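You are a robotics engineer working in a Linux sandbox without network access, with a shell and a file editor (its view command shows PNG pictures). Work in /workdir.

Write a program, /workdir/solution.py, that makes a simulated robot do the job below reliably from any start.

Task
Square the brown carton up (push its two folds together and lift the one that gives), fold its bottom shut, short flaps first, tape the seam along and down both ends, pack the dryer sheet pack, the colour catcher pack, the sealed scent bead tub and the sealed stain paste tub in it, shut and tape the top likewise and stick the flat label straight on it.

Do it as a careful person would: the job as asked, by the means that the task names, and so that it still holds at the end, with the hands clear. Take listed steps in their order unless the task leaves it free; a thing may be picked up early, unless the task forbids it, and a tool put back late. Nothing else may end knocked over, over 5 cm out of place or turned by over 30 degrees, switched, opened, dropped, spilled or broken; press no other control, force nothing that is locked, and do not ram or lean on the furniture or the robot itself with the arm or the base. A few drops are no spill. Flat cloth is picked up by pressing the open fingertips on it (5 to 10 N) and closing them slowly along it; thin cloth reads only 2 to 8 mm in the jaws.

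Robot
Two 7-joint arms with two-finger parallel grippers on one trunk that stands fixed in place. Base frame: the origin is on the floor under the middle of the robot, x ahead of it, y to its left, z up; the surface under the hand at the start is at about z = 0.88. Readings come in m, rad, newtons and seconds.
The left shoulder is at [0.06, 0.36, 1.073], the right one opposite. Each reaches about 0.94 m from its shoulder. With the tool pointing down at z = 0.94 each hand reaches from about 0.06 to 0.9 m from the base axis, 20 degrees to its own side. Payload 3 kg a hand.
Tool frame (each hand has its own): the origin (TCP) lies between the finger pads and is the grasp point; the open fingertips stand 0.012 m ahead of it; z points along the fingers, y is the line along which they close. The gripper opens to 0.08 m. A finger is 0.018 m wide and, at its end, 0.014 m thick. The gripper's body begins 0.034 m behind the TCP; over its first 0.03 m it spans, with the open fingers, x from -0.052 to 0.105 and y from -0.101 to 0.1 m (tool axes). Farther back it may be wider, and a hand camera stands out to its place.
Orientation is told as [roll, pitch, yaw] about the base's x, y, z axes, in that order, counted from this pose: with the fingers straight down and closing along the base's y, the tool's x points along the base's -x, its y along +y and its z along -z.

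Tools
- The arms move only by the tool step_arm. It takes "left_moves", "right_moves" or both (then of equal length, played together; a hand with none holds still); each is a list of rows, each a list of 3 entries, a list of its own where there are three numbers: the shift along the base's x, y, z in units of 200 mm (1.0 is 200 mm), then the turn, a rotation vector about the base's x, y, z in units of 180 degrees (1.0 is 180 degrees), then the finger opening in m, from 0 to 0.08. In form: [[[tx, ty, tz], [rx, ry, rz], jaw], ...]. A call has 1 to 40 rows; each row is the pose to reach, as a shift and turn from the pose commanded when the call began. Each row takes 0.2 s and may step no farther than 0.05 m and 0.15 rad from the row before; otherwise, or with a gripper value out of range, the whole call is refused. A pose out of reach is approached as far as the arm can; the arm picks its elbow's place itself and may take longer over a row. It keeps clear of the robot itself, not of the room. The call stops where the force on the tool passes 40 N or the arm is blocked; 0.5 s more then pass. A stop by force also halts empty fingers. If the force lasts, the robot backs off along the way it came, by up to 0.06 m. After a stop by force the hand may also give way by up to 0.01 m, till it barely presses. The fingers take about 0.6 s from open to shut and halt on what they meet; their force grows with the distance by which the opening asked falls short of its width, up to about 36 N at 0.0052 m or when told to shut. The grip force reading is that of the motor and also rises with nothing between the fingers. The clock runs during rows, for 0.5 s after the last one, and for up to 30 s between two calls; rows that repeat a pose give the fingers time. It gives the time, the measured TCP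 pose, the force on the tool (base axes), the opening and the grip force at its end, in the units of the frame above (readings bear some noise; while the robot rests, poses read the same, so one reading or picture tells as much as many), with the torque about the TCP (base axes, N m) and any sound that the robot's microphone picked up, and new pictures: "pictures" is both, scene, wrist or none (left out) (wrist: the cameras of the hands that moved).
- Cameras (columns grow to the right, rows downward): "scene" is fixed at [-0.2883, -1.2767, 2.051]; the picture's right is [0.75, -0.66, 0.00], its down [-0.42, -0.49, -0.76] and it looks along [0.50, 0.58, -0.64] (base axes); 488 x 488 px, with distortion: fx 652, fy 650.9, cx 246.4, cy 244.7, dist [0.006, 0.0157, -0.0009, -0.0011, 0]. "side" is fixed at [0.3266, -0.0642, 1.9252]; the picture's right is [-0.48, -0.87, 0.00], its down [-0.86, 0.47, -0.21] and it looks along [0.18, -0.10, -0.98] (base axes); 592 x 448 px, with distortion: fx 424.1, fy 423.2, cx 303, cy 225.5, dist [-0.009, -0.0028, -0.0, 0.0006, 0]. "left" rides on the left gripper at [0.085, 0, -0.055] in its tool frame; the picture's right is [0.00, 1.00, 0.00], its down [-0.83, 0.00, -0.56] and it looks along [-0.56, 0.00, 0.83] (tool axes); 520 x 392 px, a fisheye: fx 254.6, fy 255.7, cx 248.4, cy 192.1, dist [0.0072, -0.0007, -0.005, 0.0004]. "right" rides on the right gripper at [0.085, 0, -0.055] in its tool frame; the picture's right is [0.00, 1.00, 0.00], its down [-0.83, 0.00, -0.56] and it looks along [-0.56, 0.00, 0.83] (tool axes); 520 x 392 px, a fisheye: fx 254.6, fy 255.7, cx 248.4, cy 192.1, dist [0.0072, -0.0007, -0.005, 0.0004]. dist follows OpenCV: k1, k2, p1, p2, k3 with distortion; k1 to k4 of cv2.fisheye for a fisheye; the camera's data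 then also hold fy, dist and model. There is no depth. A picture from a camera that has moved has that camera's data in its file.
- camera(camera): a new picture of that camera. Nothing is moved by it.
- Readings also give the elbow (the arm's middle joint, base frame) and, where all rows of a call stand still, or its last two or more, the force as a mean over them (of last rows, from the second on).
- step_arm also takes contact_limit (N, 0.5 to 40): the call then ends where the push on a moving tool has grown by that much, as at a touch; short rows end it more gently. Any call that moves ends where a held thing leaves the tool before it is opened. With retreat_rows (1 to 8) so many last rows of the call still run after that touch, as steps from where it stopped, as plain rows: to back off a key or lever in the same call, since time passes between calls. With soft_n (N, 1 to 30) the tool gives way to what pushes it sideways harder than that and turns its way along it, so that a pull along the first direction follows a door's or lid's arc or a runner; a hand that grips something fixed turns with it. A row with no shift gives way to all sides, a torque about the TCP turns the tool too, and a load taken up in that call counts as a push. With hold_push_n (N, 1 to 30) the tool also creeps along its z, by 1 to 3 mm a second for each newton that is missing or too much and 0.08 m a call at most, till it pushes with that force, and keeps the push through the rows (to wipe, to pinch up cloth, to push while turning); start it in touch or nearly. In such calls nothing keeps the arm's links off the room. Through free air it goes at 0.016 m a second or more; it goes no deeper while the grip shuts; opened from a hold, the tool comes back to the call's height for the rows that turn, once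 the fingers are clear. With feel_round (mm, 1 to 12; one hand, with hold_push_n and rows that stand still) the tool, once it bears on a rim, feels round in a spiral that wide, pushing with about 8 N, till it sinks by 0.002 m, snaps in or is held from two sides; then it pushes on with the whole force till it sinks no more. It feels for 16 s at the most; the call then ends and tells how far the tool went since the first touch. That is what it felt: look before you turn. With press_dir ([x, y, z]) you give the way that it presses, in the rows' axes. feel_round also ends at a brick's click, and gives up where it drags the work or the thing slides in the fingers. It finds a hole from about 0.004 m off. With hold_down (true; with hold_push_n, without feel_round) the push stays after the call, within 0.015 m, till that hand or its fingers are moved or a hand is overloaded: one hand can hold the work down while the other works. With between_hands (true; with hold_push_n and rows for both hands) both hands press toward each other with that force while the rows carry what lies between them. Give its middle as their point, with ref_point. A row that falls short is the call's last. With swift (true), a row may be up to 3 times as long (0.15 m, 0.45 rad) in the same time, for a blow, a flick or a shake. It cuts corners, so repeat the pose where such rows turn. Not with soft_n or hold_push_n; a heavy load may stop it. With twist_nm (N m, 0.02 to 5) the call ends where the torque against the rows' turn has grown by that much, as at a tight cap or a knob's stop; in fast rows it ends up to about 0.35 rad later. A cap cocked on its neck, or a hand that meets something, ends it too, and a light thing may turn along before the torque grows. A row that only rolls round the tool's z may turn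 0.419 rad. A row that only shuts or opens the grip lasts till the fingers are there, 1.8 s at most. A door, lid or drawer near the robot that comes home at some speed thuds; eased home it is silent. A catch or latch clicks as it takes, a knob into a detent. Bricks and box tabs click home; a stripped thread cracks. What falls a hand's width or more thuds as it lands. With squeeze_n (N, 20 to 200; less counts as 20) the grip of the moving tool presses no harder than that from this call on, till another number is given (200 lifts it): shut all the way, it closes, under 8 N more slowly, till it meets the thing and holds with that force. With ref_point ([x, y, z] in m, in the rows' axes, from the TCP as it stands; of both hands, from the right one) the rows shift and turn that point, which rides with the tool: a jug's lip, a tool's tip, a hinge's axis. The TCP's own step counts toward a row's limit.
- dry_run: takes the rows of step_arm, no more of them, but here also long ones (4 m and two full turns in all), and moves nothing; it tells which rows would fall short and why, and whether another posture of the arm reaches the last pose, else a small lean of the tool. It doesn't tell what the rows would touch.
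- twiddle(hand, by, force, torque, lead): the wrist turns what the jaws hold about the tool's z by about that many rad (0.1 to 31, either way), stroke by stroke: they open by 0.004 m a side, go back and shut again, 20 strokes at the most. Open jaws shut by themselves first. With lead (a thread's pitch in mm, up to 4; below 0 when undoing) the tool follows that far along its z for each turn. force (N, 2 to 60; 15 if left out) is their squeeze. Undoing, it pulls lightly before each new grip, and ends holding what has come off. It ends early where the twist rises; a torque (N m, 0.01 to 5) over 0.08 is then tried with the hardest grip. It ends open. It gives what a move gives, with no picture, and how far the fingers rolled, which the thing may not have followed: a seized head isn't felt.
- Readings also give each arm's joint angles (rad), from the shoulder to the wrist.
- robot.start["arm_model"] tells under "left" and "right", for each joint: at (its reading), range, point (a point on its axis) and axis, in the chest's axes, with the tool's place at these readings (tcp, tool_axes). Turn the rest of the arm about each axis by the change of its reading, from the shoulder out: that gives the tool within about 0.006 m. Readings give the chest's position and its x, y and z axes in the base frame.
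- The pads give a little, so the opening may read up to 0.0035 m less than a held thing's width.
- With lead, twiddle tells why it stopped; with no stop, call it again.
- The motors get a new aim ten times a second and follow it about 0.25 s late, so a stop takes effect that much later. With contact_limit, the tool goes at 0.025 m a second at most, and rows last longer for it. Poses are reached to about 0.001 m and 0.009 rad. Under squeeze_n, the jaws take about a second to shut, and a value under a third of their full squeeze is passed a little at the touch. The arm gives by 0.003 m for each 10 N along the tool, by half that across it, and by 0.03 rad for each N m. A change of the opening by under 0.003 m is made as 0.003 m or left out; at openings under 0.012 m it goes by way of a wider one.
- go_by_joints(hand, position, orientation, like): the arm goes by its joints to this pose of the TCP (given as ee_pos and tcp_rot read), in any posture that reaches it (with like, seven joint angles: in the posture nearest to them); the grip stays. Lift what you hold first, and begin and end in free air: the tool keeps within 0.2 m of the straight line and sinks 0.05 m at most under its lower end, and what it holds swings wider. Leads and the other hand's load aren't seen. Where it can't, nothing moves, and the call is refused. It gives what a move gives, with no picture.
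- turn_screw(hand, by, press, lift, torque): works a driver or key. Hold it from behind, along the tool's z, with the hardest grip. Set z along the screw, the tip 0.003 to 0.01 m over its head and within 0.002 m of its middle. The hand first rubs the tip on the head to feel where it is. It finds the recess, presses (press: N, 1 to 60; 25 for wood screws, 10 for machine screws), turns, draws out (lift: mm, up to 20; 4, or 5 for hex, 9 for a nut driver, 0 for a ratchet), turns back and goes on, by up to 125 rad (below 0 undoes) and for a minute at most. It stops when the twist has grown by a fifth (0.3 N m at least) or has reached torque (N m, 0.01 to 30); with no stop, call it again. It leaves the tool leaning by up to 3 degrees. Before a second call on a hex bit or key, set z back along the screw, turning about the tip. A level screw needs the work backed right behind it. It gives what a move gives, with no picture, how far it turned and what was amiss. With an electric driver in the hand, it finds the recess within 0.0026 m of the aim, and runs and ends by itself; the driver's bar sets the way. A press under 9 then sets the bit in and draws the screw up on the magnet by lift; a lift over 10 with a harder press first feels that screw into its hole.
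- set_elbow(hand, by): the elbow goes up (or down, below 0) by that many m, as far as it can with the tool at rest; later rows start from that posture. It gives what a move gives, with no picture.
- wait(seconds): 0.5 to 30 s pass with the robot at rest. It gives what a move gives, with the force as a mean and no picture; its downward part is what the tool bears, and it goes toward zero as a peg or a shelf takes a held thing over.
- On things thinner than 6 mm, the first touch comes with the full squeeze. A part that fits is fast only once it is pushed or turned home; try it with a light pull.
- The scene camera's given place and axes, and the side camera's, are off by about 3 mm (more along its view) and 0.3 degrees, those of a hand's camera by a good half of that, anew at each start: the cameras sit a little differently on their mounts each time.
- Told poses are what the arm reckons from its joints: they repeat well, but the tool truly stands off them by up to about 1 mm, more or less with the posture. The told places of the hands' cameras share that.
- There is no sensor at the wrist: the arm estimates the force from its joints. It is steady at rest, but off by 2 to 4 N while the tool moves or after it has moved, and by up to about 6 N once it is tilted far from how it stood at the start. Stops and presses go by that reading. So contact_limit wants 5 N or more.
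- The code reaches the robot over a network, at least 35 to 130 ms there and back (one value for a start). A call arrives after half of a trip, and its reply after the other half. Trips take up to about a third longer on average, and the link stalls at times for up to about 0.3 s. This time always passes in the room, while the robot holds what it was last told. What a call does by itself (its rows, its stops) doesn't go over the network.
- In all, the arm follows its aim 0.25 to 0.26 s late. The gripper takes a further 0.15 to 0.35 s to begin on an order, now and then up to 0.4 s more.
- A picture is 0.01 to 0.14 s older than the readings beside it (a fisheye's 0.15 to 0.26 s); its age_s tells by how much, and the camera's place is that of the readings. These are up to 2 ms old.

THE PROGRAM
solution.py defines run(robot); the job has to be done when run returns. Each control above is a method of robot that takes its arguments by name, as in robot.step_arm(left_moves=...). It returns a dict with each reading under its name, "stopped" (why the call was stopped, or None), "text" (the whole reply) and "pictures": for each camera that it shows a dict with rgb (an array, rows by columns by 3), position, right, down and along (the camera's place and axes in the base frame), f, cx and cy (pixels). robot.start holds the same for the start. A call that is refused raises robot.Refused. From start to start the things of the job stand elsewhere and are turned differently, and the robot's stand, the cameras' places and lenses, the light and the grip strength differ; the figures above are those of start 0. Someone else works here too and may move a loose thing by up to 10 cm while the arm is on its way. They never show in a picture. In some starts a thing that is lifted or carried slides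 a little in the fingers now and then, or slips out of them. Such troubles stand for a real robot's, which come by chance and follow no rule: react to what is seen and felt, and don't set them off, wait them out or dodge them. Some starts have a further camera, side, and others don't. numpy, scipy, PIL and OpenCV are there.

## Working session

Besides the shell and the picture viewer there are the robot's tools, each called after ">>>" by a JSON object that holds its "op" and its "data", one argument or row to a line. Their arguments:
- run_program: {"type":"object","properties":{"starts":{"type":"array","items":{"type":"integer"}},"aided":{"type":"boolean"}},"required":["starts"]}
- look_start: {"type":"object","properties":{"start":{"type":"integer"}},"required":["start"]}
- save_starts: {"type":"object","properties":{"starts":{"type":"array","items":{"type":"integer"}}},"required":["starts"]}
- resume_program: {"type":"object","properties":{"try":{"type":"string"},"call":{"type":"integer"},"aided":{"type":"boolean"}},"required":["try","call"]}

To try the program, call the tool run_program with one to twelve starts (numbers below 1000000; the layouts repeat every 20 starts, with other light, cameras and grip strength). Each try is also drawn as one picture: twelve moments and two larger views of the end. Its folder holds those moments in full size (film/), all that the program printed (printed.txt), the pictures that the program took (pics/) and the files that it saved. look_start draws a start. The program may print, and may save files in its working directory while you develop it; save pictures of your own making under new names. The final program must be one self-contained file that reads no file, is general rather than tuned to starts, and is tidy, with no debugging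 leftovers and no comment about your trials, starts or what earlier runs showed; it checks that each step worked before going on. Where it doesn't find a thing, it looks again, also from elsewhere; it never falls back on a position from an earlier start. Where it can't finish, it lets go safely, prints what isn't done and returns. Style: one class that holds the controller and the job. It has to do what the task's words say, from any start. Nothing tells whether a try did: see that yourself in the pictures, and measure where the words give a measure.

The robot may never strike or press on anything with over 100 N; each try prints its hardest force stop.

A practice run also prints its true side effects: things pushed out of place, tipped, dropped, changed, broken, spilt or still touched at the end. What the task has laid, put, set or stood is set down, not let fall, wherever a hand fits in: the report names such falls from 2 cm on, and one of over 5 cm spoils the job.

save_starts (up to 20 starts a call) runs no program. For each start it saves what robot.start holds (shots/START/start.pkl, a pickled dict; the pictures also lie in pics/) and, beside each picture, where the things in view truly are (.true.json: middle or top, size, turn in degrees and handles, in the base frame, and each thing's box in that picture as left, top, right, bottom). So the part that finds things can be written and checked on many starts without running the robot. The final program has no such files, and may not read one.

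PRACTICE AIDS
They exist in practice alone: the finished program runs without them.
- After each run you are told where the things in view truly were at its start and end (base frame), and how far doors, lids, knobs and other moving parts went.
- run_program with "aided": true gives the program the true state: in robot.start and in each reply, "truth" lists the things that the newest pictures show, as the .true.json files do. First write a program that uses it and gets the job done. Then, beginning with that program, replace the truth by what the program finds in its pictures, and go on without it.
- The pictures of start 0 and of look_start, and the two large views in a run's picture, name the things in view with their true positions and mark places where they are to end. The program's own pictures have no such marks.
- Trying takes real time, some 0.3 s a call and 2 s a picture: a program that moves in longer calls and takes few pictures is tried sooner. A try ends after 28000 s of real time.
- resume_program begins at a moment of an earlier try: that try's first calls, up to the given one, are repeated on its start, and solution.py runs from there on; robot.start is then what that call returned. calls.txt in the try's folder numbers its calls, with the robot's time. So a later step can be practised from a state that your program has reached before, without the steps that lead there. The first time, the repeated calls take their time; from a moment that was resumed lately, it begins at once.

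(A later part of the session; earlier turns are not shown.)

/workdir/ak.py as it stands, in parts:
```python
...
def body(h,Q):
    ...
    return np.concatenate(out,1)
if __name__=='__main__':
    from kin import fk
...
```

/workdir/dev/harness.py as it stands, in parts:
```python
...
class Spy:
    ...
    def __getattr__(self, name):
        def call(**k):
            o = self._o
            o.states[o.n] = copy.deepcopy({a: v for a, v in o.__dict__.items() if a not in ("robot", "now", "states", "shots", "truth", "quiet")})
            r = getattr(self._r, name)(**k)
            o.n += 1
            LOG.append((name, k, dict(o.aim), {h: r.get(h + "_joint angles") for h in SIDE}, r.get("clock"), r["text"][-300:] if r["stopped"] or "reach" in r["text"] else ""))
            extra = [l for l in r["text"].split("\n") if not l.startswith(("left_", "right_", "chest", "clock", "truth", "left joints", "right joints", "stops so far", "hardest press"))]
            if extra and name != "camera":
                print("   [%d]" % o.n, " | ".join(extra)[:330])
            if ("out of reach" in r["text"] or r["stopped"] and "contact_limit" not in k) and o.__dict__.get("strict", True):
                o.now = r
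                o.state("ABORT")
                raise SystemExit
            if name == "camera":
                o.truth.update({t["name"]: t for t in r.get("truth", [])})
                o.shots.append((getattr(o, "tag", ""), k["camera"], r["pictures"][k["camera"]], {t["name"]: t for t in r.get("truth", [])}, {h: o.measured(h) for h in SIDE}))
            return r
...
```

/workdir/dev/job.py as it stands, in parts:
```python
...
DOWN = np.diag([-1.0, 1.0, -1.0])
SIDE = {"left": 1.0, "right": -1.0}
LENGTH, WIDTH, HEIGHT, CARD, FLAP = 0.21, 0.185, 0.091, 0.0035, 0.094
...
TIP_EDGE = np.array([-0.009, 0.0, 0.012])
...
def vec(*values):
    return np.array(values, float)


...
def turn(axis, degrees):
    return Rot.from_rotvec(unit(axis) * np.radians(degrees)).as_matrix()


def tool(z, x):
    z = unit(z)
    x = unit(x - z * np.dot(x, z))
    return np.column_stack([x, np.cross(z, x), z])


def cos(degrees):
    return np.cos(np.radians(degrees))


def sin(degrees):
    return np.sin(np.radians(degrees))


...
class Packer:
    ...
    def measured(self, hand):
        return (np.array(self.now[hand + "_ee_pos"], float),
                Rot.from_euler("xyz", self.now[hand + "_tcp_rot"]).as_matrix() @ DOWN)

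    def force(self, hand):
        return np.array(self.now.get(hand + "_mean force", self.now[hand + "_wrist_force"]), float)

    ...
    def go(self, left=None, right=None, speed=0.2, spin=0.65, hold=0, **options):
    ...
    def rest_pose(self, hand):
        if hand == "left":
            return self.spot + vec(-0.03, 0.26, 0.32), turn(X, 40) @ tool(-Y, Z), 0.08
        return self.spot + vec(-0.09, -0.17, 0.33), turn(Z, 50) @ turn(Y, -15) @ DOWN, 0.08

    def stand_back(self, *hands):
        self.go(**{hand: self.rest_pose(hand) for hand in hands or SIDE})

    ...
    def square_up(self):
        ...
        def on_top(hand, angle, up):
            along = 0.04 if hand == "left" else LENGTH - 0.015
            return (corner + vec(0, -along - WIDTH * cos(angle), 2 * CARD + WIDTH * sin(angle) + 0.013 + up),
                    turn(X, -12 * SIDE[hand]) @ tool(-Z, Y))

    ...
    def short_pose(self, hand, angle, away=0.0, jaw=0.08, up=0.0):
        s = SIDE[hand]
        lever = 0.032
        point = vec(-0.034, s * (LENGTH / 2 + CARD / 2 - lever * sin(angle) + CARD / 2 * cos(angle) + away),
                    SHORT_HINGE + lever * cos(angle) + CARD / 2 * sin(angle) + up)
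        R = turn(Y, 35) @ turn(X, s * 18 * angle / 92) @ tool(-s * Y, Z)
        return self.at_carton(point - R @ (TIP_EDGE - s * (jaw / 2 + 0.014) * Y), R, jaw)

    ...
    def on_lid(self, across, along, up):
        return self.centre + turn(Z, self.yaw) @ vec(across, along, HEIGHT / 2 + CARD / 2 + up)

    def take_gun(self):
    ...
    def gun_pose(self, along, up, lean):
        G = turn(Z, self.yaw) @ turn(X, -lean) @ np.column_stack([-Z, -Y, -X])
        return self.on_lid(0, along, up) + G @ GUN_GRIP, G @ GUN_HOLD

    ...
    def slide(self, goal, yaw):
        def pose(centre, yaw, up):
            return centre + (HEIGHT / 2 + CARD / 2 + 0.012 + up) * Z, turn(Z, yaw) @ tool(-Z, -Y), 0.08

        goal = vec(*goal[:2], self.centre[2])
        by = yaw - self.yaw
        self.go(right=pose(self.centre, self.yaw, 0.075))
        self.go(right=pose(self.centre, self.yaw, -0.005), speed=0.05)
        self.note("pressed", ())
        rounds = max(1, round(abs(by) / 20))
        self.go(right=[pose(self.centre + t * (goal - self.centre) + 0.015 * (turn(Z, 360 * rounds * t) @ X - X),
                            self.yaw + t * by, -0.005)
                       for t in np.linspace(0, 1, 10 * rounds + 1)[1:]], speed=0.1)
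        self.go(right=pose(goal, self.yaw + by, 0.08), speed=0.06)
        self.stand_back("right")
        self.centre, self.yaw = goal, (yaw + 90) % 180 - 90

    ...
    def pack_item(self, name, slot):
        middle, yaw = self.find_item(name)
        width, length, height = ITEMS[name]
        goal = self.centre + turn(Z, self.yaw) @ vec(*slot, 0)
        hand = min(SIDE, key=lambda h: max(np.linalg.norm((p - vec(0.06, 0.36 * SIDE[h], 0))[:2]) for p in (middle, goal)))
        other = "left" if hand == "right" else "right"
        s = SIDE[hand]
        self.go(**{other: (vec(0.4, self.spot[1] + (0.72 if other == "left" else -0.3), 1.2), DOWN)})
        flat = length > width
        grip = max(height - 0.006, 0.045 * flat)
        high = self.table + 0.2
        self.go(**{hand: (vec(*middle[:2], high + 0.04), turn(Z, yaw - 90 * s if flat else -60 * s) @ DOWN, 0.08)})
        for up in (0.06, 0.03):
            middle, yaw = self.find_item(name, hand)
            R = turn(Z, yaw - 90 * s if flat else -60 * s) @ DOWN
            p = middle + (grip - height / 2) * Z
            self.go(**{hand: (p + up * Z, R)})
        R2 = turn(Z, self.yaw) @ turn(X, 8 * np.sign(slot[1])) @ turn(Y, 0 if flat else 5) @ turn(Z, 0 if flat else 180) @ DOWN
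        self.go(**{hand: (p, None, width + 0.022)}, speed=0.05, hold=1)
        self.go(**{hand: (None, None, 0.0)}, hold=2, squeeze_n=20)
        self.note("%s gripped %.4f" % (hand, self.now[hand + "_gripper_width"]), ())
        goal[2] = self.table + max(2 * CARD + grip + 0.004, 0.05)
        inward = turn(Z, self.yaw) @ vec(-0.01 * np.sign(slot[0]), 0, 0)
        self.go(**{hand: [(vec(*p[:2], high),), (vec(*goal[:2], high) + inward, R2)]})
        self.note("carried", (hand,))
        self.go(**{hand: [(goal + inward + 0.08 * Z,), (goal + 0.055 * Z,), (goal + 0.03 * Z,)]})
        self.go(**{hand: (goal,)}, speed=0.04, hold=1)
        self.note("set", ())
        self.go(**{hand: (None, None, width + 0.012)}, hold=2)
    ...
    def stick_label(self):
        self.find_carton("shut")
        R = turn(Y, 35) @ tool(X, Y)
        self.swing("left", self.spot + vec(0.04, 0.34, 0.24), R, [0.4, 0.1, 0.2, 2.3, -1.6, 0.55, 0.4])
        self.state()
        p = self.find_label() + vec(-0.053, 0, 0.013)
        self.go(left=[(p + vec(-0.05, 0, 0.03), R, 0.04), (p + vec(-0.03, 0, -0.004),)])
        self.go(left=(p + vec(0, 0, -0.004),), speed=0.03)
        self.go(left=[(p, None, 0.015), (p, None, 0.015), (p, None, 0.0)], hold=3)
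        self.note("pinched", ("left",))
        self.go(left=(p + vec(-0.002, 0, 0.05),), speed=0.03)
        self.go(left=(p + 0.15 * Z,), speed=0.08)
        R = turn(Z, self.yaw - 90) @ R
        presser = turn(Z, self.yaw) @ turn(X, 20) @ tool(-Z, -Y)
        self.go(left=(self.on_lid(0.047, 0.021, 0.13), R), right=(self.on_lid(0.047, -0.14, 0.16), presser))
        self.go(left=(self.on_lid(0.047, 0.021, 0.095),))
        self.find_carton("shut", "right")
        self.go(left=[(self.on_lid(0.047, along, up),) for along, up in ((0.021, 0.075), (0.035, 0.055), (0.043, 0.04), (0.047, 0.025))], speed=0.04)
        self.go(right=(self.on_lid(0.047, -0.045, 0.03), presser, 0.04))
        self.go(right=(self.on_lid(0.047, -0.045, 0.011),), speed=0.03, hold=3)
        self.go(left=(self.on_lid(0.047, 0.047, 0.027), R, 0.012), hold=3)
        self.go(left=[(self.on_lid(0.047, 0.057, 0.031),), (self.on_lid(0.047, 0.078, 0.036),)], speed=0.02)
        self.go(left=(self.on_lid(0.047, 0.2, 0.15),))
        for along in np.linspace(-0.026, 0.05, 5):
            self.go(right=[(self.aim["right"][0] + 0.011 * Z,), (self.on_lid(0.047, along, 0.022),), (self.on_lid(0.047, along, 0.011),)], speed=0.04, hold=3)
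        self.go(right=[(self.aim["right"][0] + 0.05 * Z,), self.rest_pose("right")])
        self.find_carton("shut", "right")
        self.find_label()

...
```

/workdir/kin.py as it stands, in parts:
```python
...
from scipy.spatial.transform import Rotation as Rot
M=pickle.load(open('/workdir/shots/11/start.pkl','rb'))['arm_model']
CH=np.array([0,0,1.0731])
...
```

```bash
cd /workdir; cat > mock.py <<'E'
"""offline kinematic check of dev/job.py: python3 mock.py [verbose]"""
import sys,traceback; sys.path[:0]=['/workdir','/workdir/dev']
import numpy as np, ak
from job import *
np.set_printoptions(precision=2,suppress=True,linewidth=190)
def rz(a): c,s=np.cos(a),np.sin(a); return np.array([[c,-s,0],[s,c,0],[0,0,1]])
def ry(a): c,s=np.cos(a),np.sin(a); return np.array([[c,0,s],[0,1,0],[-s,0,c]])
def fkj(h,q):
    s=-1 if h=='left' else 1; o=ak.SH(h); R=np.eye(3); P=[];A=[]
    for i,(off,ax) in enumerate(((None,2),(None,1),(None,2),((.0825,0,.316),1),((-.0825,0,.384),2),(None,1),((-.088,0,0),2))):
        if off: o=o+R@off
        P.append(o);A.append(R[:,ax]*(s if ax==2 else 1)); R=R@(rz(s*q[i]) if ax==2 else ry(q[i]))
    p=o+R[:,2]*.207; A=np.array(A)
    return p,R,np.vstack([np.cross(A,p-np.array(P)).T,A.T])
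def solve(h,q,p,R):
    for k in range(30):
        p0,R0,J=fkj(h,q); D=R@R0.T
        e=np.r_[p-p0,(D[2,1]-D[1,2])/2,(D[0,2]-D[2,0])/2,(D[1,0]-D[0,1])/2]
        if np.abs(e).max()<1e-4: return q,0
        w=np.ones(7)
        for _ in range(3):
            Jw=J*w; dq=Jw.T@np.linalg.solve(Jw@Jw.T+1e-5*np.eye(6),e*(0.5 if k<2 else 1))
            bad=(q+dq>ak.HI)|(q+dq<ak.LO)
            if not (bad&(w>0)).any(): break
            w[bad]=0
        q=np.clip(q+dq*min(1,.2/np.abs(dq).max()),ak.LO,ak.HI)
    return q,np.abs(e).max()
class Fake:
    Refused=ValueError
    def __init__(s,dx,dy):
        s.d=vec(dx,dy,0); s.q={}; s.jaw={h:.08 for h in SIDE}; s.rows=[]; s.t=0
        for h,y in (('left',.1),('right',-.36)):
            Q=ak.iks(h,vec(.55,y+dy,1.18),DOWN); Q=Q[np.abs(Q[:,0])<1.5]
            s.q[h]=solve(h,Q[(np.abs(Q[:,2]-.1)+np.abs(Q[:,4])).argmin()],vec(.55,y+dy,1.18),DOWN)[0]
        s.start=s.read()
    def read(s):
        r=dict(stopped=None,text='heard: rip',clock=s.t)
        for h in SIDE:
            p,R,_=fkj(h,s.q[h]); r.update({h+'_ee_pos':p,h+'_tcp_rot':Rot.from_matrix(R@DOWN.T).as_euler('xyz'),h+'_wrist_force':[0,0,0],h+'_gripper_width':s.jaw[h],h+'_joint angles':s.q[h]})
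        return r
    def where(s):
        f=[f for f in traceback.extract_stack() if f.filename.endswith('job.py') and f.name not in('play','go','both','swing','stand_back')][-1]
        return '%s:%d'%(f.name,f.lineno)
    def step_arm(s,**k):
        base={h:fkj(h,s.q[h])[:2] for h in SIDE}; hs=[h for h in SIDE if h+'_moves' in k]; w=s.where()
        for i in range(len(k[hs[0]+'_moves'])):
            err={h:0 for h in SIDE}; jump=dict(err)
            for h in hs:
                t,r,s.jaw[h]=k[h+'_moves'][i]; old=s.q[h]
                s.q[h],err[h]=solve(h,s.q[h],base[h][0]+.2*np.array(t),Rot.from_rotvec(np.pi*np.array(r)).as_matrix()@base[h][1]); jump[h]=np.abs(old-s.q[h]).max()
            s.rows.append((w,hs,dict(s.q),err,jump)); s.t+=.2
        s.t+=.6
        return s.read()
    def wait(s,seconds): s.t+=seconds; return s.read()
    def go_by_joints(s,hand,position,orientation,like):
        R=Rot.from_euler('xyz',orientation).as_matrix()@DOWN; q=np.array(like,float)
        p0,R0,_=fkj(hand,q); rv=Rot.from_matrix(R@R0.T).as_rotvec()
        for t in np.linspace(0,1,20): q,e=solve(hand,q,p0+t*(position-p0),Rot.from_rotvec(t*rv).as_matrix()@R0)
        s.q[hand]=q; s.t+=3; return s.read()
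exec(open('/workdir/dev/mockfind.py').read())
def check(dx,dy,verbose=False):
    f=Fake(dx,dy); c=Mock(f); c.d=f.d; c.spot=vec(.55,-.32,.88)+f.d; c.chain()
    B={h:ak.body(h,np.array([r[2][h] for r in f.rows])) for h in SIDE}; out={}
    for i,(w,hs,q,err,jump) in enumerate(f.rows):
        def put(key,v,h): 
            if v<out.get((w,key),(9,))[0]: out[w,key]=(v,q[h])
        for h in hs:
            m=np.minimum(q[h]-ak.LO,ak.HI-q[h])
            if err[h]>0: put(h+' FAIL',-err[h],h)
            elif m.min()<.12 or verbose: put(h+' limit',m.min(),h)
            elif q[h][3]<.95: put(h+' stretch',q[h][3],h)
            if jump[h]>.6: put(h+' jump',-jump[h],h)
            b=B[h][i]-f.d; arm=ak.IDX<7
            gap=(np.hypot(np.maximum(.4-b[:,0],0),np.maximum(b[:,2]-.892,0))-ak.RAD)[arm].min()
            if gap<.03: put(h+' table',gap,h)
            gap=(np.linalg.norm(np.maximum(np.abs(b-vec(.716,.02,.929))-vec(.06,.06,.038),0),axis=1)-ak.RAD).min()
            if gap<.01 and 'label' not in w: put(h+' feeder',gap,h)
            gap=(np.hypot(np.maximum((.76-b[:,0])*.94+(b[:,2]-.88)*.34,0),np.hypot(np.maximum(np.abs(b[:,1]+.316)-.19,0),np.maximum(b[:,2]-1.145,0)))-ak.RAD).min()
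            if gap<.015: put(h+' leaflet',gap,h)
        gap=(np.linalg.norm(B['left'][i][:,None]-B['right'][i][None],axis=2)-ak.RAD[:,None]-ak.RAD[None]).min()
        if gap<.012: put('arms',gap,hs[0])
    print('--- layout',dx,dy,'time %.0f'%f.t)
    for n,((w,key),(v,q)) in enumerate(out.items()):
        if n<14 or verbose: print('  ',w,key,'%.3f'%v,q)
if __name__=='__main__':
    if len(sys.argv)>2: check(float(sys.argv[1]),float(sys.argv[2]),len(sys.argv)>3)
    else:
        for d in ((0,0),(-.1,.05),(-.1,.15),(.067,.154),(0,.2)): check(*d)
E
cat > dev/mockfind.py <<'E'
class Mock(Packer):
    def note(s,*a): pass
    def state(s,*a): pass
    flats=0
    def find_flat(s):
        s.flats+=1
        return s.spot+(vec(.03,-.03,0) if s.flats<3 else 0),-Y
    def find_lying(s): return s.spot+vec(0,-.0375,WIDTH/2+CARD)
    def find_carton(s,*a): pass
    def find_gun(s): return vec(.596,-.675,.921)+s.d-vec(-.1405,.0515,0),np.eye(3)
    def find_item(s,n,*a): return vec(*dict(dryer=(.57,.075,.917),catcher=(.57,-.035,.915),bead=(.49,.075,.916),paste=(.49,-.035,.912))[n])+s.d,0
    def find_label(s): return vec(.69,.02,.967)+s.d
    def chain(self):
        for step in (self.drag_flat, self.square_up, self.stand_up, self.fold_flaps, self.tape_seam, self.turn_upright, self.spread_flaps,
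                     self.pack, self.raise_flaps, self.fold_flaps, self.tape_seam, self.stick_label): step()
E
python3 - <<'E'
s=open('/workdir/dev/job.py').read()
s=s.replace('''        if hand == "left":
            return self.spot + vec(-0.03, 0.26, 0.32), turn(X, 40) @ tool(-Y, Z), 0.08
        return self.spot + vec(-0.09, -0.17, 0.33), turn(Z, 50) @ turn(Y, -15) @ DOWN, 0.08
''','''        s = SIDE[hand]
        return self.spot + vec(-0.02, s * 0.26, 0.32), turn(X, s * 40) @ tool(-s * Y, Z), 0.08
''')
s=s.replace('turn(X, -12 * SIDE[hand]) @ tool(-Z, Y))','turn(X, -32 if hand == "left" else 12) @ tool(-Z, Y))')
s=s.replace('''        self.go(right=pose(self.centre, self.yaw, 0.075))
''','''        self.go(right=[(self.spot + vec(0, -0.13, 0.32), DOWN), pose(self.centre, self.yaw, 0.08)])
''')
s=s.replace('''        self.stand_back("right")
        self.centre, self.yaw = goal''','''        self.go(right=[(self.spot + vec(0, -0.13, 0.32), DOWN), self.rest_pose("right")])
        self.centre, self.yaw = goal''')
s=s.replace('''        self.go(**{other: (vec(0.4, self.spot[1] + (0.72 if other == "left" else -0.3), 1.2), DOWN)})
''','''        self.go(**{other: (vec(0.4, self.spot[1] + (0.72 if other == "left" else -0.3), 1.2), DOWN), hand: (None, DOWN)})
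''')
s=s.replace('''        self.go(left=(self.on_lid(0.047, 0.021, 0.13), R), right=(self.on_lid(0.047, -0.14, 0.16), presser))
''','''        self.go(left=(self.on_lid(0.047, 0.021, 0.13), R), right=[(None, DOWN), (self.on_lid(0.047, -0.14, 0.16), presser)])
''')
s=s.replace('''[(self.aim["right"][0] + 0.05 * Z,), self.rest_pose("right")]''','''[(self.aim["right"][0] + 0.05 * Z,), (self.on_lid(0.047, -0.08, 0.16), presser, 0.08)]''')
open('/workdir/dev/job.py','w').write(s)
E
time python3 mock.py
```

```text
--- layout 0 0 time 731
   arc:157 left stretch 0.770 [ 0.93  1.1  -0.05  0.77 -0.04  1.38 -0.66]
   fold_flaps:263 right stretch 0.523 [-0.01  0.77 -0.08  0.52  0.19  2.41  0.23]
   fold_flaps:268 arms 0.011 [ 1.32  0.57 -0.64  1.74  1.86  0.91  1.12]
   tape_end:326 left limit 0.019 [ 1.28  0.55 -0.55  1.34  0.95  0.86  2.06]
   tape_end:327 left limit 0.032 [ 1.28  0.56 -0.55  1.36  0.95  0.85  2.05]
   tape_end:329 right limit 0.000 [ 1.22 -1.24 -1.47  2.33 -0.15  0.11 -3.65]
   tape_end:332 right limit 0.004 [ 1.21 -1.24 -1.47  2.34 -0.15  0.09 -3.64]
   tape_end:334 right limit 0.065 [ 1.04 -0.92 -1.15  2.49 -0.23 -0.05 -3.58]
   tape_end:337 left limit 0.086 [ 1.27  0.57 -0.53  1.4   0.99  0.8   1.99]
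   tape_end:341 right limit 0.085 [ 1.23 -1.24 -1.43  2.19 -0.2   0.23 -3.56]
   tape_end:338 right limit 0.048 [ 1.08 -0.67 -1.14  2.8  -0.28 -0.53 -3.39]
--- layout -0.1 0.05 time 732
   fold_flaps:268 arms 0.010 [0.02 0.35 0.93 2.09 1.74 0.42 0.82]
   tape_end:329 right limit 0.000 [ 1.38 -0.86 -1.85  1.96 -2.16 -0.58 -1.49]
   tape_end:332 right limit 0.087 [ 1.15 -1.64 -1.49  2.42 -1.36  0.31 -2.71]
   tape_end:341 right limit 0.067 [ 1.29 -1.66 -1.16  2.2  -1.18  0.6  -2.71]
   return_gun:293 right limit 0.119 [ 1.24 -1.61 -1.19  2.24 -1.25  0.53 -2.53]
   roll_over:211 right limit 0.000 [ 1.05 -1.73 -1.53  2.41 -0.3   1.29 -1.37]
   roll_over:213 right limit 0.000 [ 1.04 -1.73 -1.67  2.46 -0.39  1.23 -1.45]
   roll_over:215 right limit 0.000 [ 1.05 -1.73 -1.67  2.5  -0.39  1.18 -1.42]
   roll_over:216 right limit 0.021 [ 1.07 -1.71 -1.6   2.49 -0.32  1.19 -1.32]
   tape_end:326 left limit 0.004 [0.49 0.37 0.48 1.84 0.58 0.41 2.07]
   tape_end:327 left limit 0.016 [0.49 0.38 0.48 1.84 0.59 0.39 2.06]
   tape_end:337 left limit 0.069 [0.48 0.43 0.5  1.86 0.61 0.33 2.01]
--- layout -0.1 0.15 time 734
   fold_flaps:268 arms 0.011 [-0.8  -0.75  1.27  2.35  1.95  1.39  1.23]
   tape_end:329 right limit 0.000 [ 1.36 -1.32 -1.63  2.26 -2.86 -0.04 -1.08]
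   tape_end:332 right limit 0.000 [ 1.35 -1.32 -1.63  2.27 -2.86 -0.03 -1.08]
   tape_end:341 right limit 0.007 [ 1.21 -0.55 -1.5   1.96 -2.07 -0.57 -1.17]
   return_gun:293 right limit 0.045 [ 1.15 -1.68 -1.24  2.56 -2.09  0.76 -1.23]
   roll_over:211 right limit 0.015 [ 1.13 -1.71 -1.38  2.61 -0.35  1.01 -1.07]
   roll_over:213 right limit 0.028 [ 1.13 -1.7  -1.72  2.62 -0.43  0.98 -1.4 ]
   roll_over:215 right limit 0.028 [ 1.18 -1.7  -1.66  2.66 -0.42  0.9  -1.33]
   roll_over:216 right limit 0.041 [ 1.2  -1.69 -1.64  2.65 -0.38  0.91 -1.26]
   tape_end:334 right limit 0.119 [ 1.32 -1.19 -1.51  2.29 -2.74 -0.05 -1.03]
   return_gun:294 right limit 0.100 [ 0.94 -1.63 -1.48  2.63 -1.62  1.44  0.43]
   return_gun:295 right limit 0.100 [ 0.94 -1.63 -1.48  2.63 -1.62  1.44  0.43]
   return_gun:296 right limit 0.111 [ 0.96 -1.62 -1.37  2.61 -1.52  1.49  0.43]
   stick_label:445 left jump -1.502 [ 2.   -0.14 -1.53  2.19 -1.82 -0.11  0.  ]
--- layout 0.067 0.154 time 733
   fold_flaps:263 right stretch 0.594 [ 0.    0.81 -0.22  0.59  0.97  2.44  1.22]
   fold_flaps:263 right FAIL -0.075 [ 0.06  0.76  0.38  0.59 -0.12  2.23  0.34]
   fold_flaps:263 right jump -1.259 [-0.38  0.96  1.04  0.59  0.06  2.31  1.38]
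   fold_flaps:264 right stretch 0.741 [ 0.26  0.75 -0.08  0.74  0.15  2.04  0.23]
   fold_flaps:268 arms 0.008 [-0.07  0.25  0.66  1.9   1.27  0.81  1.26]
   tape_end:326 left limit 0.042 [0.09 0.35 0.65 1.65 0.47 0.74 2.04]
   tape_end:327 left limit 0.051 [0.09 0.36 0.65 1.66 0.47 0.73 2.03]
   tape_end:337 left limit 0.092 [0.09 0.39 0.65 1.71 0.49 0.66 1.98]
   pack_item:416 left stretch 0.798 [ 0.68  0.82  0.05  0.8  -0.14  1.6   0.6 ]
   pack_item:422 left stretch 0.277 [ 0.56  1.36  1.51  0.28 -1.55  1.86  0.82]
   pack_item:416 left FAIL -0.009 [ 0.75  1.03 -0.07  0.43 -0.04  1.77  0.71]
   pack_item:418 left limit 0.044 [ 0.65  1.3   1.45  0.15 -1.51  1.92  0.77]
   pack_item:418 left jump -1.523 [ 0.65  1.3   1.45  0.15 -1.51  1.92  0.77]
   pack_item:418 left FAIL -0.007 [ 0.64  1.42  1.49  0.15 -1.57  1.81  0.77]
--- layout 0 0.2 time 733
   fold_flaps:263 right stretch 0.645 [ 0.26  0.73 -0.26  0.64  0.64  2.37  0.76]
   fold_flaps:263 right FAIL -0.021 [ 0.19  0.81  0.3   0.5  -0.04  2.26  0.43]
   fold_flaps:263 right jump -0.908 [-0.02  0.86  0.65  0.5   0.    2.35  0.87]
   fold_flaps:264 right stretch 0.802 [0.19 0.72 0.23 0.8  0.01 2.04 0.4 ]
   fold_flaps:268 arms 0.011 [-0.88  0.12  1.42  2.15  1.35  0.83  1.15]
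   tape_end:329 right limit 0.002 [ 0.2  -0.14 -0.54  2.42 -0.89 -0.57 -1.47]
   tape_end:329 right jump -0.602 [ 0.2  -0.14 -0.54  2.42 -0.89 -0.57 -1.47]
   tape_end:332 right limit 0.001 [ 1.56 -0.58 -1.75  2.43 -0.92 -0.57 -2.47]
   return_gun:296 right jump -0.705 [-2.11  0.14  1.82  2.51 -0.14  0.44 -0.18]
   tape_end:341 right limit 0.006 [-2.68  0.38  2.86  2.18 -1.67 -0.18 -1.37]
   return_gun:293 right limit 0.007 [-2.85  0.35  2.8   2.52  0.24 -0.23 -2.13]
   return_gun:293 right jump -1.120 [-2.84  0.3   2.59  2.36 -0.13  0.81 -0.17]
   return_gun:293 right FAIL -0.635 [-2.85  0.26  2.8   2.82  1.26 -0.2  -2.29]
   return_gun:294 right limit 0.097 [-2.76 -0.07  2.52  2.52  0.3   0.34 -0.51]/workdir/mock.py:26: RuntimeWarning: divide by zero encountered in scalar divide
  q=np.clip(q+dq*min(1,.2/np.abs(dq).max()),ak.LO,ak.HI)

real	0m17.902s
user	0m17.887s
sys	0m0.132s
```

```bash
cd /workdir && cat > /tmp/k6.py <<'E'
import sys; sys.path.insert(0,'/workdir')
from mock import *
def trial(dx,dy,phi,ox,oy=0.01,zc=0.927,show=False):
    f=Fake(dx,dy); c=Mock(f); c.d=f.d; c.spot=vec(.55,-.32,.88)+f.d
    c.centre=vec(c.spot[0]+ox,c.spot[1]+oy,zc); c.yaw=phi
    c.stand_back(); c.take_gun()
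    R=turn(Z,0)@turn(X,42)@tool(-Y,Z)
    hold=(c.on_lid(0,.03,0)-R@TIP_EDGE,R)
    c.go(left=hold); n0=len(f.rows)
    p,R1=c.gun_pose(-0.17,0.05,-35); p0,R0=c.aim['right']
    mid=((p+p0)/2+.03*Z,turn(X,-45)@tool(Y,Z))
    c.go(right=[mid,(p,R1)]); n1=len(f.rows)
    c.go(right=[c.gun_pose(*a) for a in ((-.135,-.056,-35),(-.114,-.056,-35),(-.114,0,-35),(-.094,.011,-10),(-.045,.01,-10))],speed=.1)
    c.stand_back('left')
    c.go(right=[c.gun_pose(*a) for a in ((.035,.01,-10),(.02,.13,-15),(-.17,.08,-35))],speed=.1)
    c.go(right=[mid,(p0,R0)])
    rows=f.rows[n0:]; Q={h:np.array([r[2][h] for r in rows]) for h in SIDE}; B={h:ak.body(h,Q[h]) for h in SIDE}
    m=np.minimum(Q['right']-ak.LO,ak.HI-Q['right']); err=max(r[3]['right'] for r in rows)
    b=B['right']-f.d
    tab=(np.hypot(np.maximum(.4-b[...,0],0),np.maximum(b[...,2]-.892,0))-ak.RAD).min()
    arms=(np.linalg.norm(B['left'][:,:,None]-B['right'][:,None],axis=3)-ak.RAD[:,None]-ak.RAD[None]).min()
    loc=(B['right']-c.centre)@turn(Z,phi); box=(np.linalg.norm(np.maximum(np.stack([abs(loc[...,0])-.096,abs(loc[...,1])-.109,loc[...,2]-.047],-1),0),axis=-1)-ak.RAD).min()
    if show:
        for q in Q['right'][::3]: print(q)
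    return '%s m%.2f(J%d) t%.2f a%.2f b%.2f'%('FAIL' if err else '',m.min(),m.min(0).argmin()+1,tab,arms,box)
if __name__=='__main__':
  for d in ((0,0),(-.1,.05),(-.1,.15),(.067,.154),(0,.2)):
    ox=np.clip(.56-(.55+d[0]),-.02,.05)
    for zc in (.927,1.0195): print(d,zc,*['%d:%s |'%(phi,trial(*d,phi,ox,zc=zc)) for phi in (20,35,50,65)])
E
python3 /tmp/k6.py 2>&1 | grep -v Warn
```

```text
Traceback (most recent call last):
  File "/tmp/k6.py", line 29, in <module>
    for zc in (.927,1.0195): print(d,zc,*['%d:%s |'%(phi,trial(*d,phi,ox,zc=zc)) for phi in (20,35,50,65)])
                                                         ~~~~~^^^^^^^^^^^^^^^^^
  File "/tmp/k6.py", line 6, in trial
    c.stand_back(); c.take_gun()
    ~~~~~~~~~~~~^^
  File "/workdir/dev/job.py", line 119, in stand_back
    self.go(**{hand: self.rest_pose(hand) for hand in hands or SIDE})
    ~~~~~~~^^^^^^^^^^^^^^^^^^^^^^^^^^^^^^^^^^^^^^^^^^^^^^^^^^^^^^^^^^
  File "/workdir/dev/job.py", line 100, in go
    return self.play({hand: path + path[-1:] * hold for hand, path in rows.items()}, **options)
           ~~~~~~~~~^^^^^^^^^^^^^^^^^^^^^^^^^^^^^^^^^^^^^^^^^^^^^^^^^^^^^^^^^^^^^^^^^^^^^^^^^^^
  File "/workdir/dev/job.py", line 71, in play
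    self.now = self.robot.step_arm(**moves, **options)
               ~~~~~~~~~~~~~~~~~~~^^^^^^^^^^^^^^^^^^^^
  File "/workdir/mock.py", line 45, in step_arm
    base={h:fkj(h,s.q[h])[:2] for h in SIDE}; hs=[h for h in SIDE if h+'_moves' in k]; w=s.where()
                                                                                         ~~~~~~~^^
  File "/workdir/mock.py", line 42, in where
    f=[f for f in traceback.extract_stack() if f.filename.endswith('job.py') and f.name not in('play','go','both','swing','stand_back')][-1]
      ~~~~~~~~~~~~~~~~~~~~~~~~~~~~~~~~~~~~~~~~~~~~~~~~~~~~~~~~~~~~~~~~~~~~~~~~~~~~~~~~~~~~~~~~~~~~~~~~~~~~~~~~~~~~~~~~~~~~~~~~~~~~~~~~~~^^^^
IndexError: list index out of range
```

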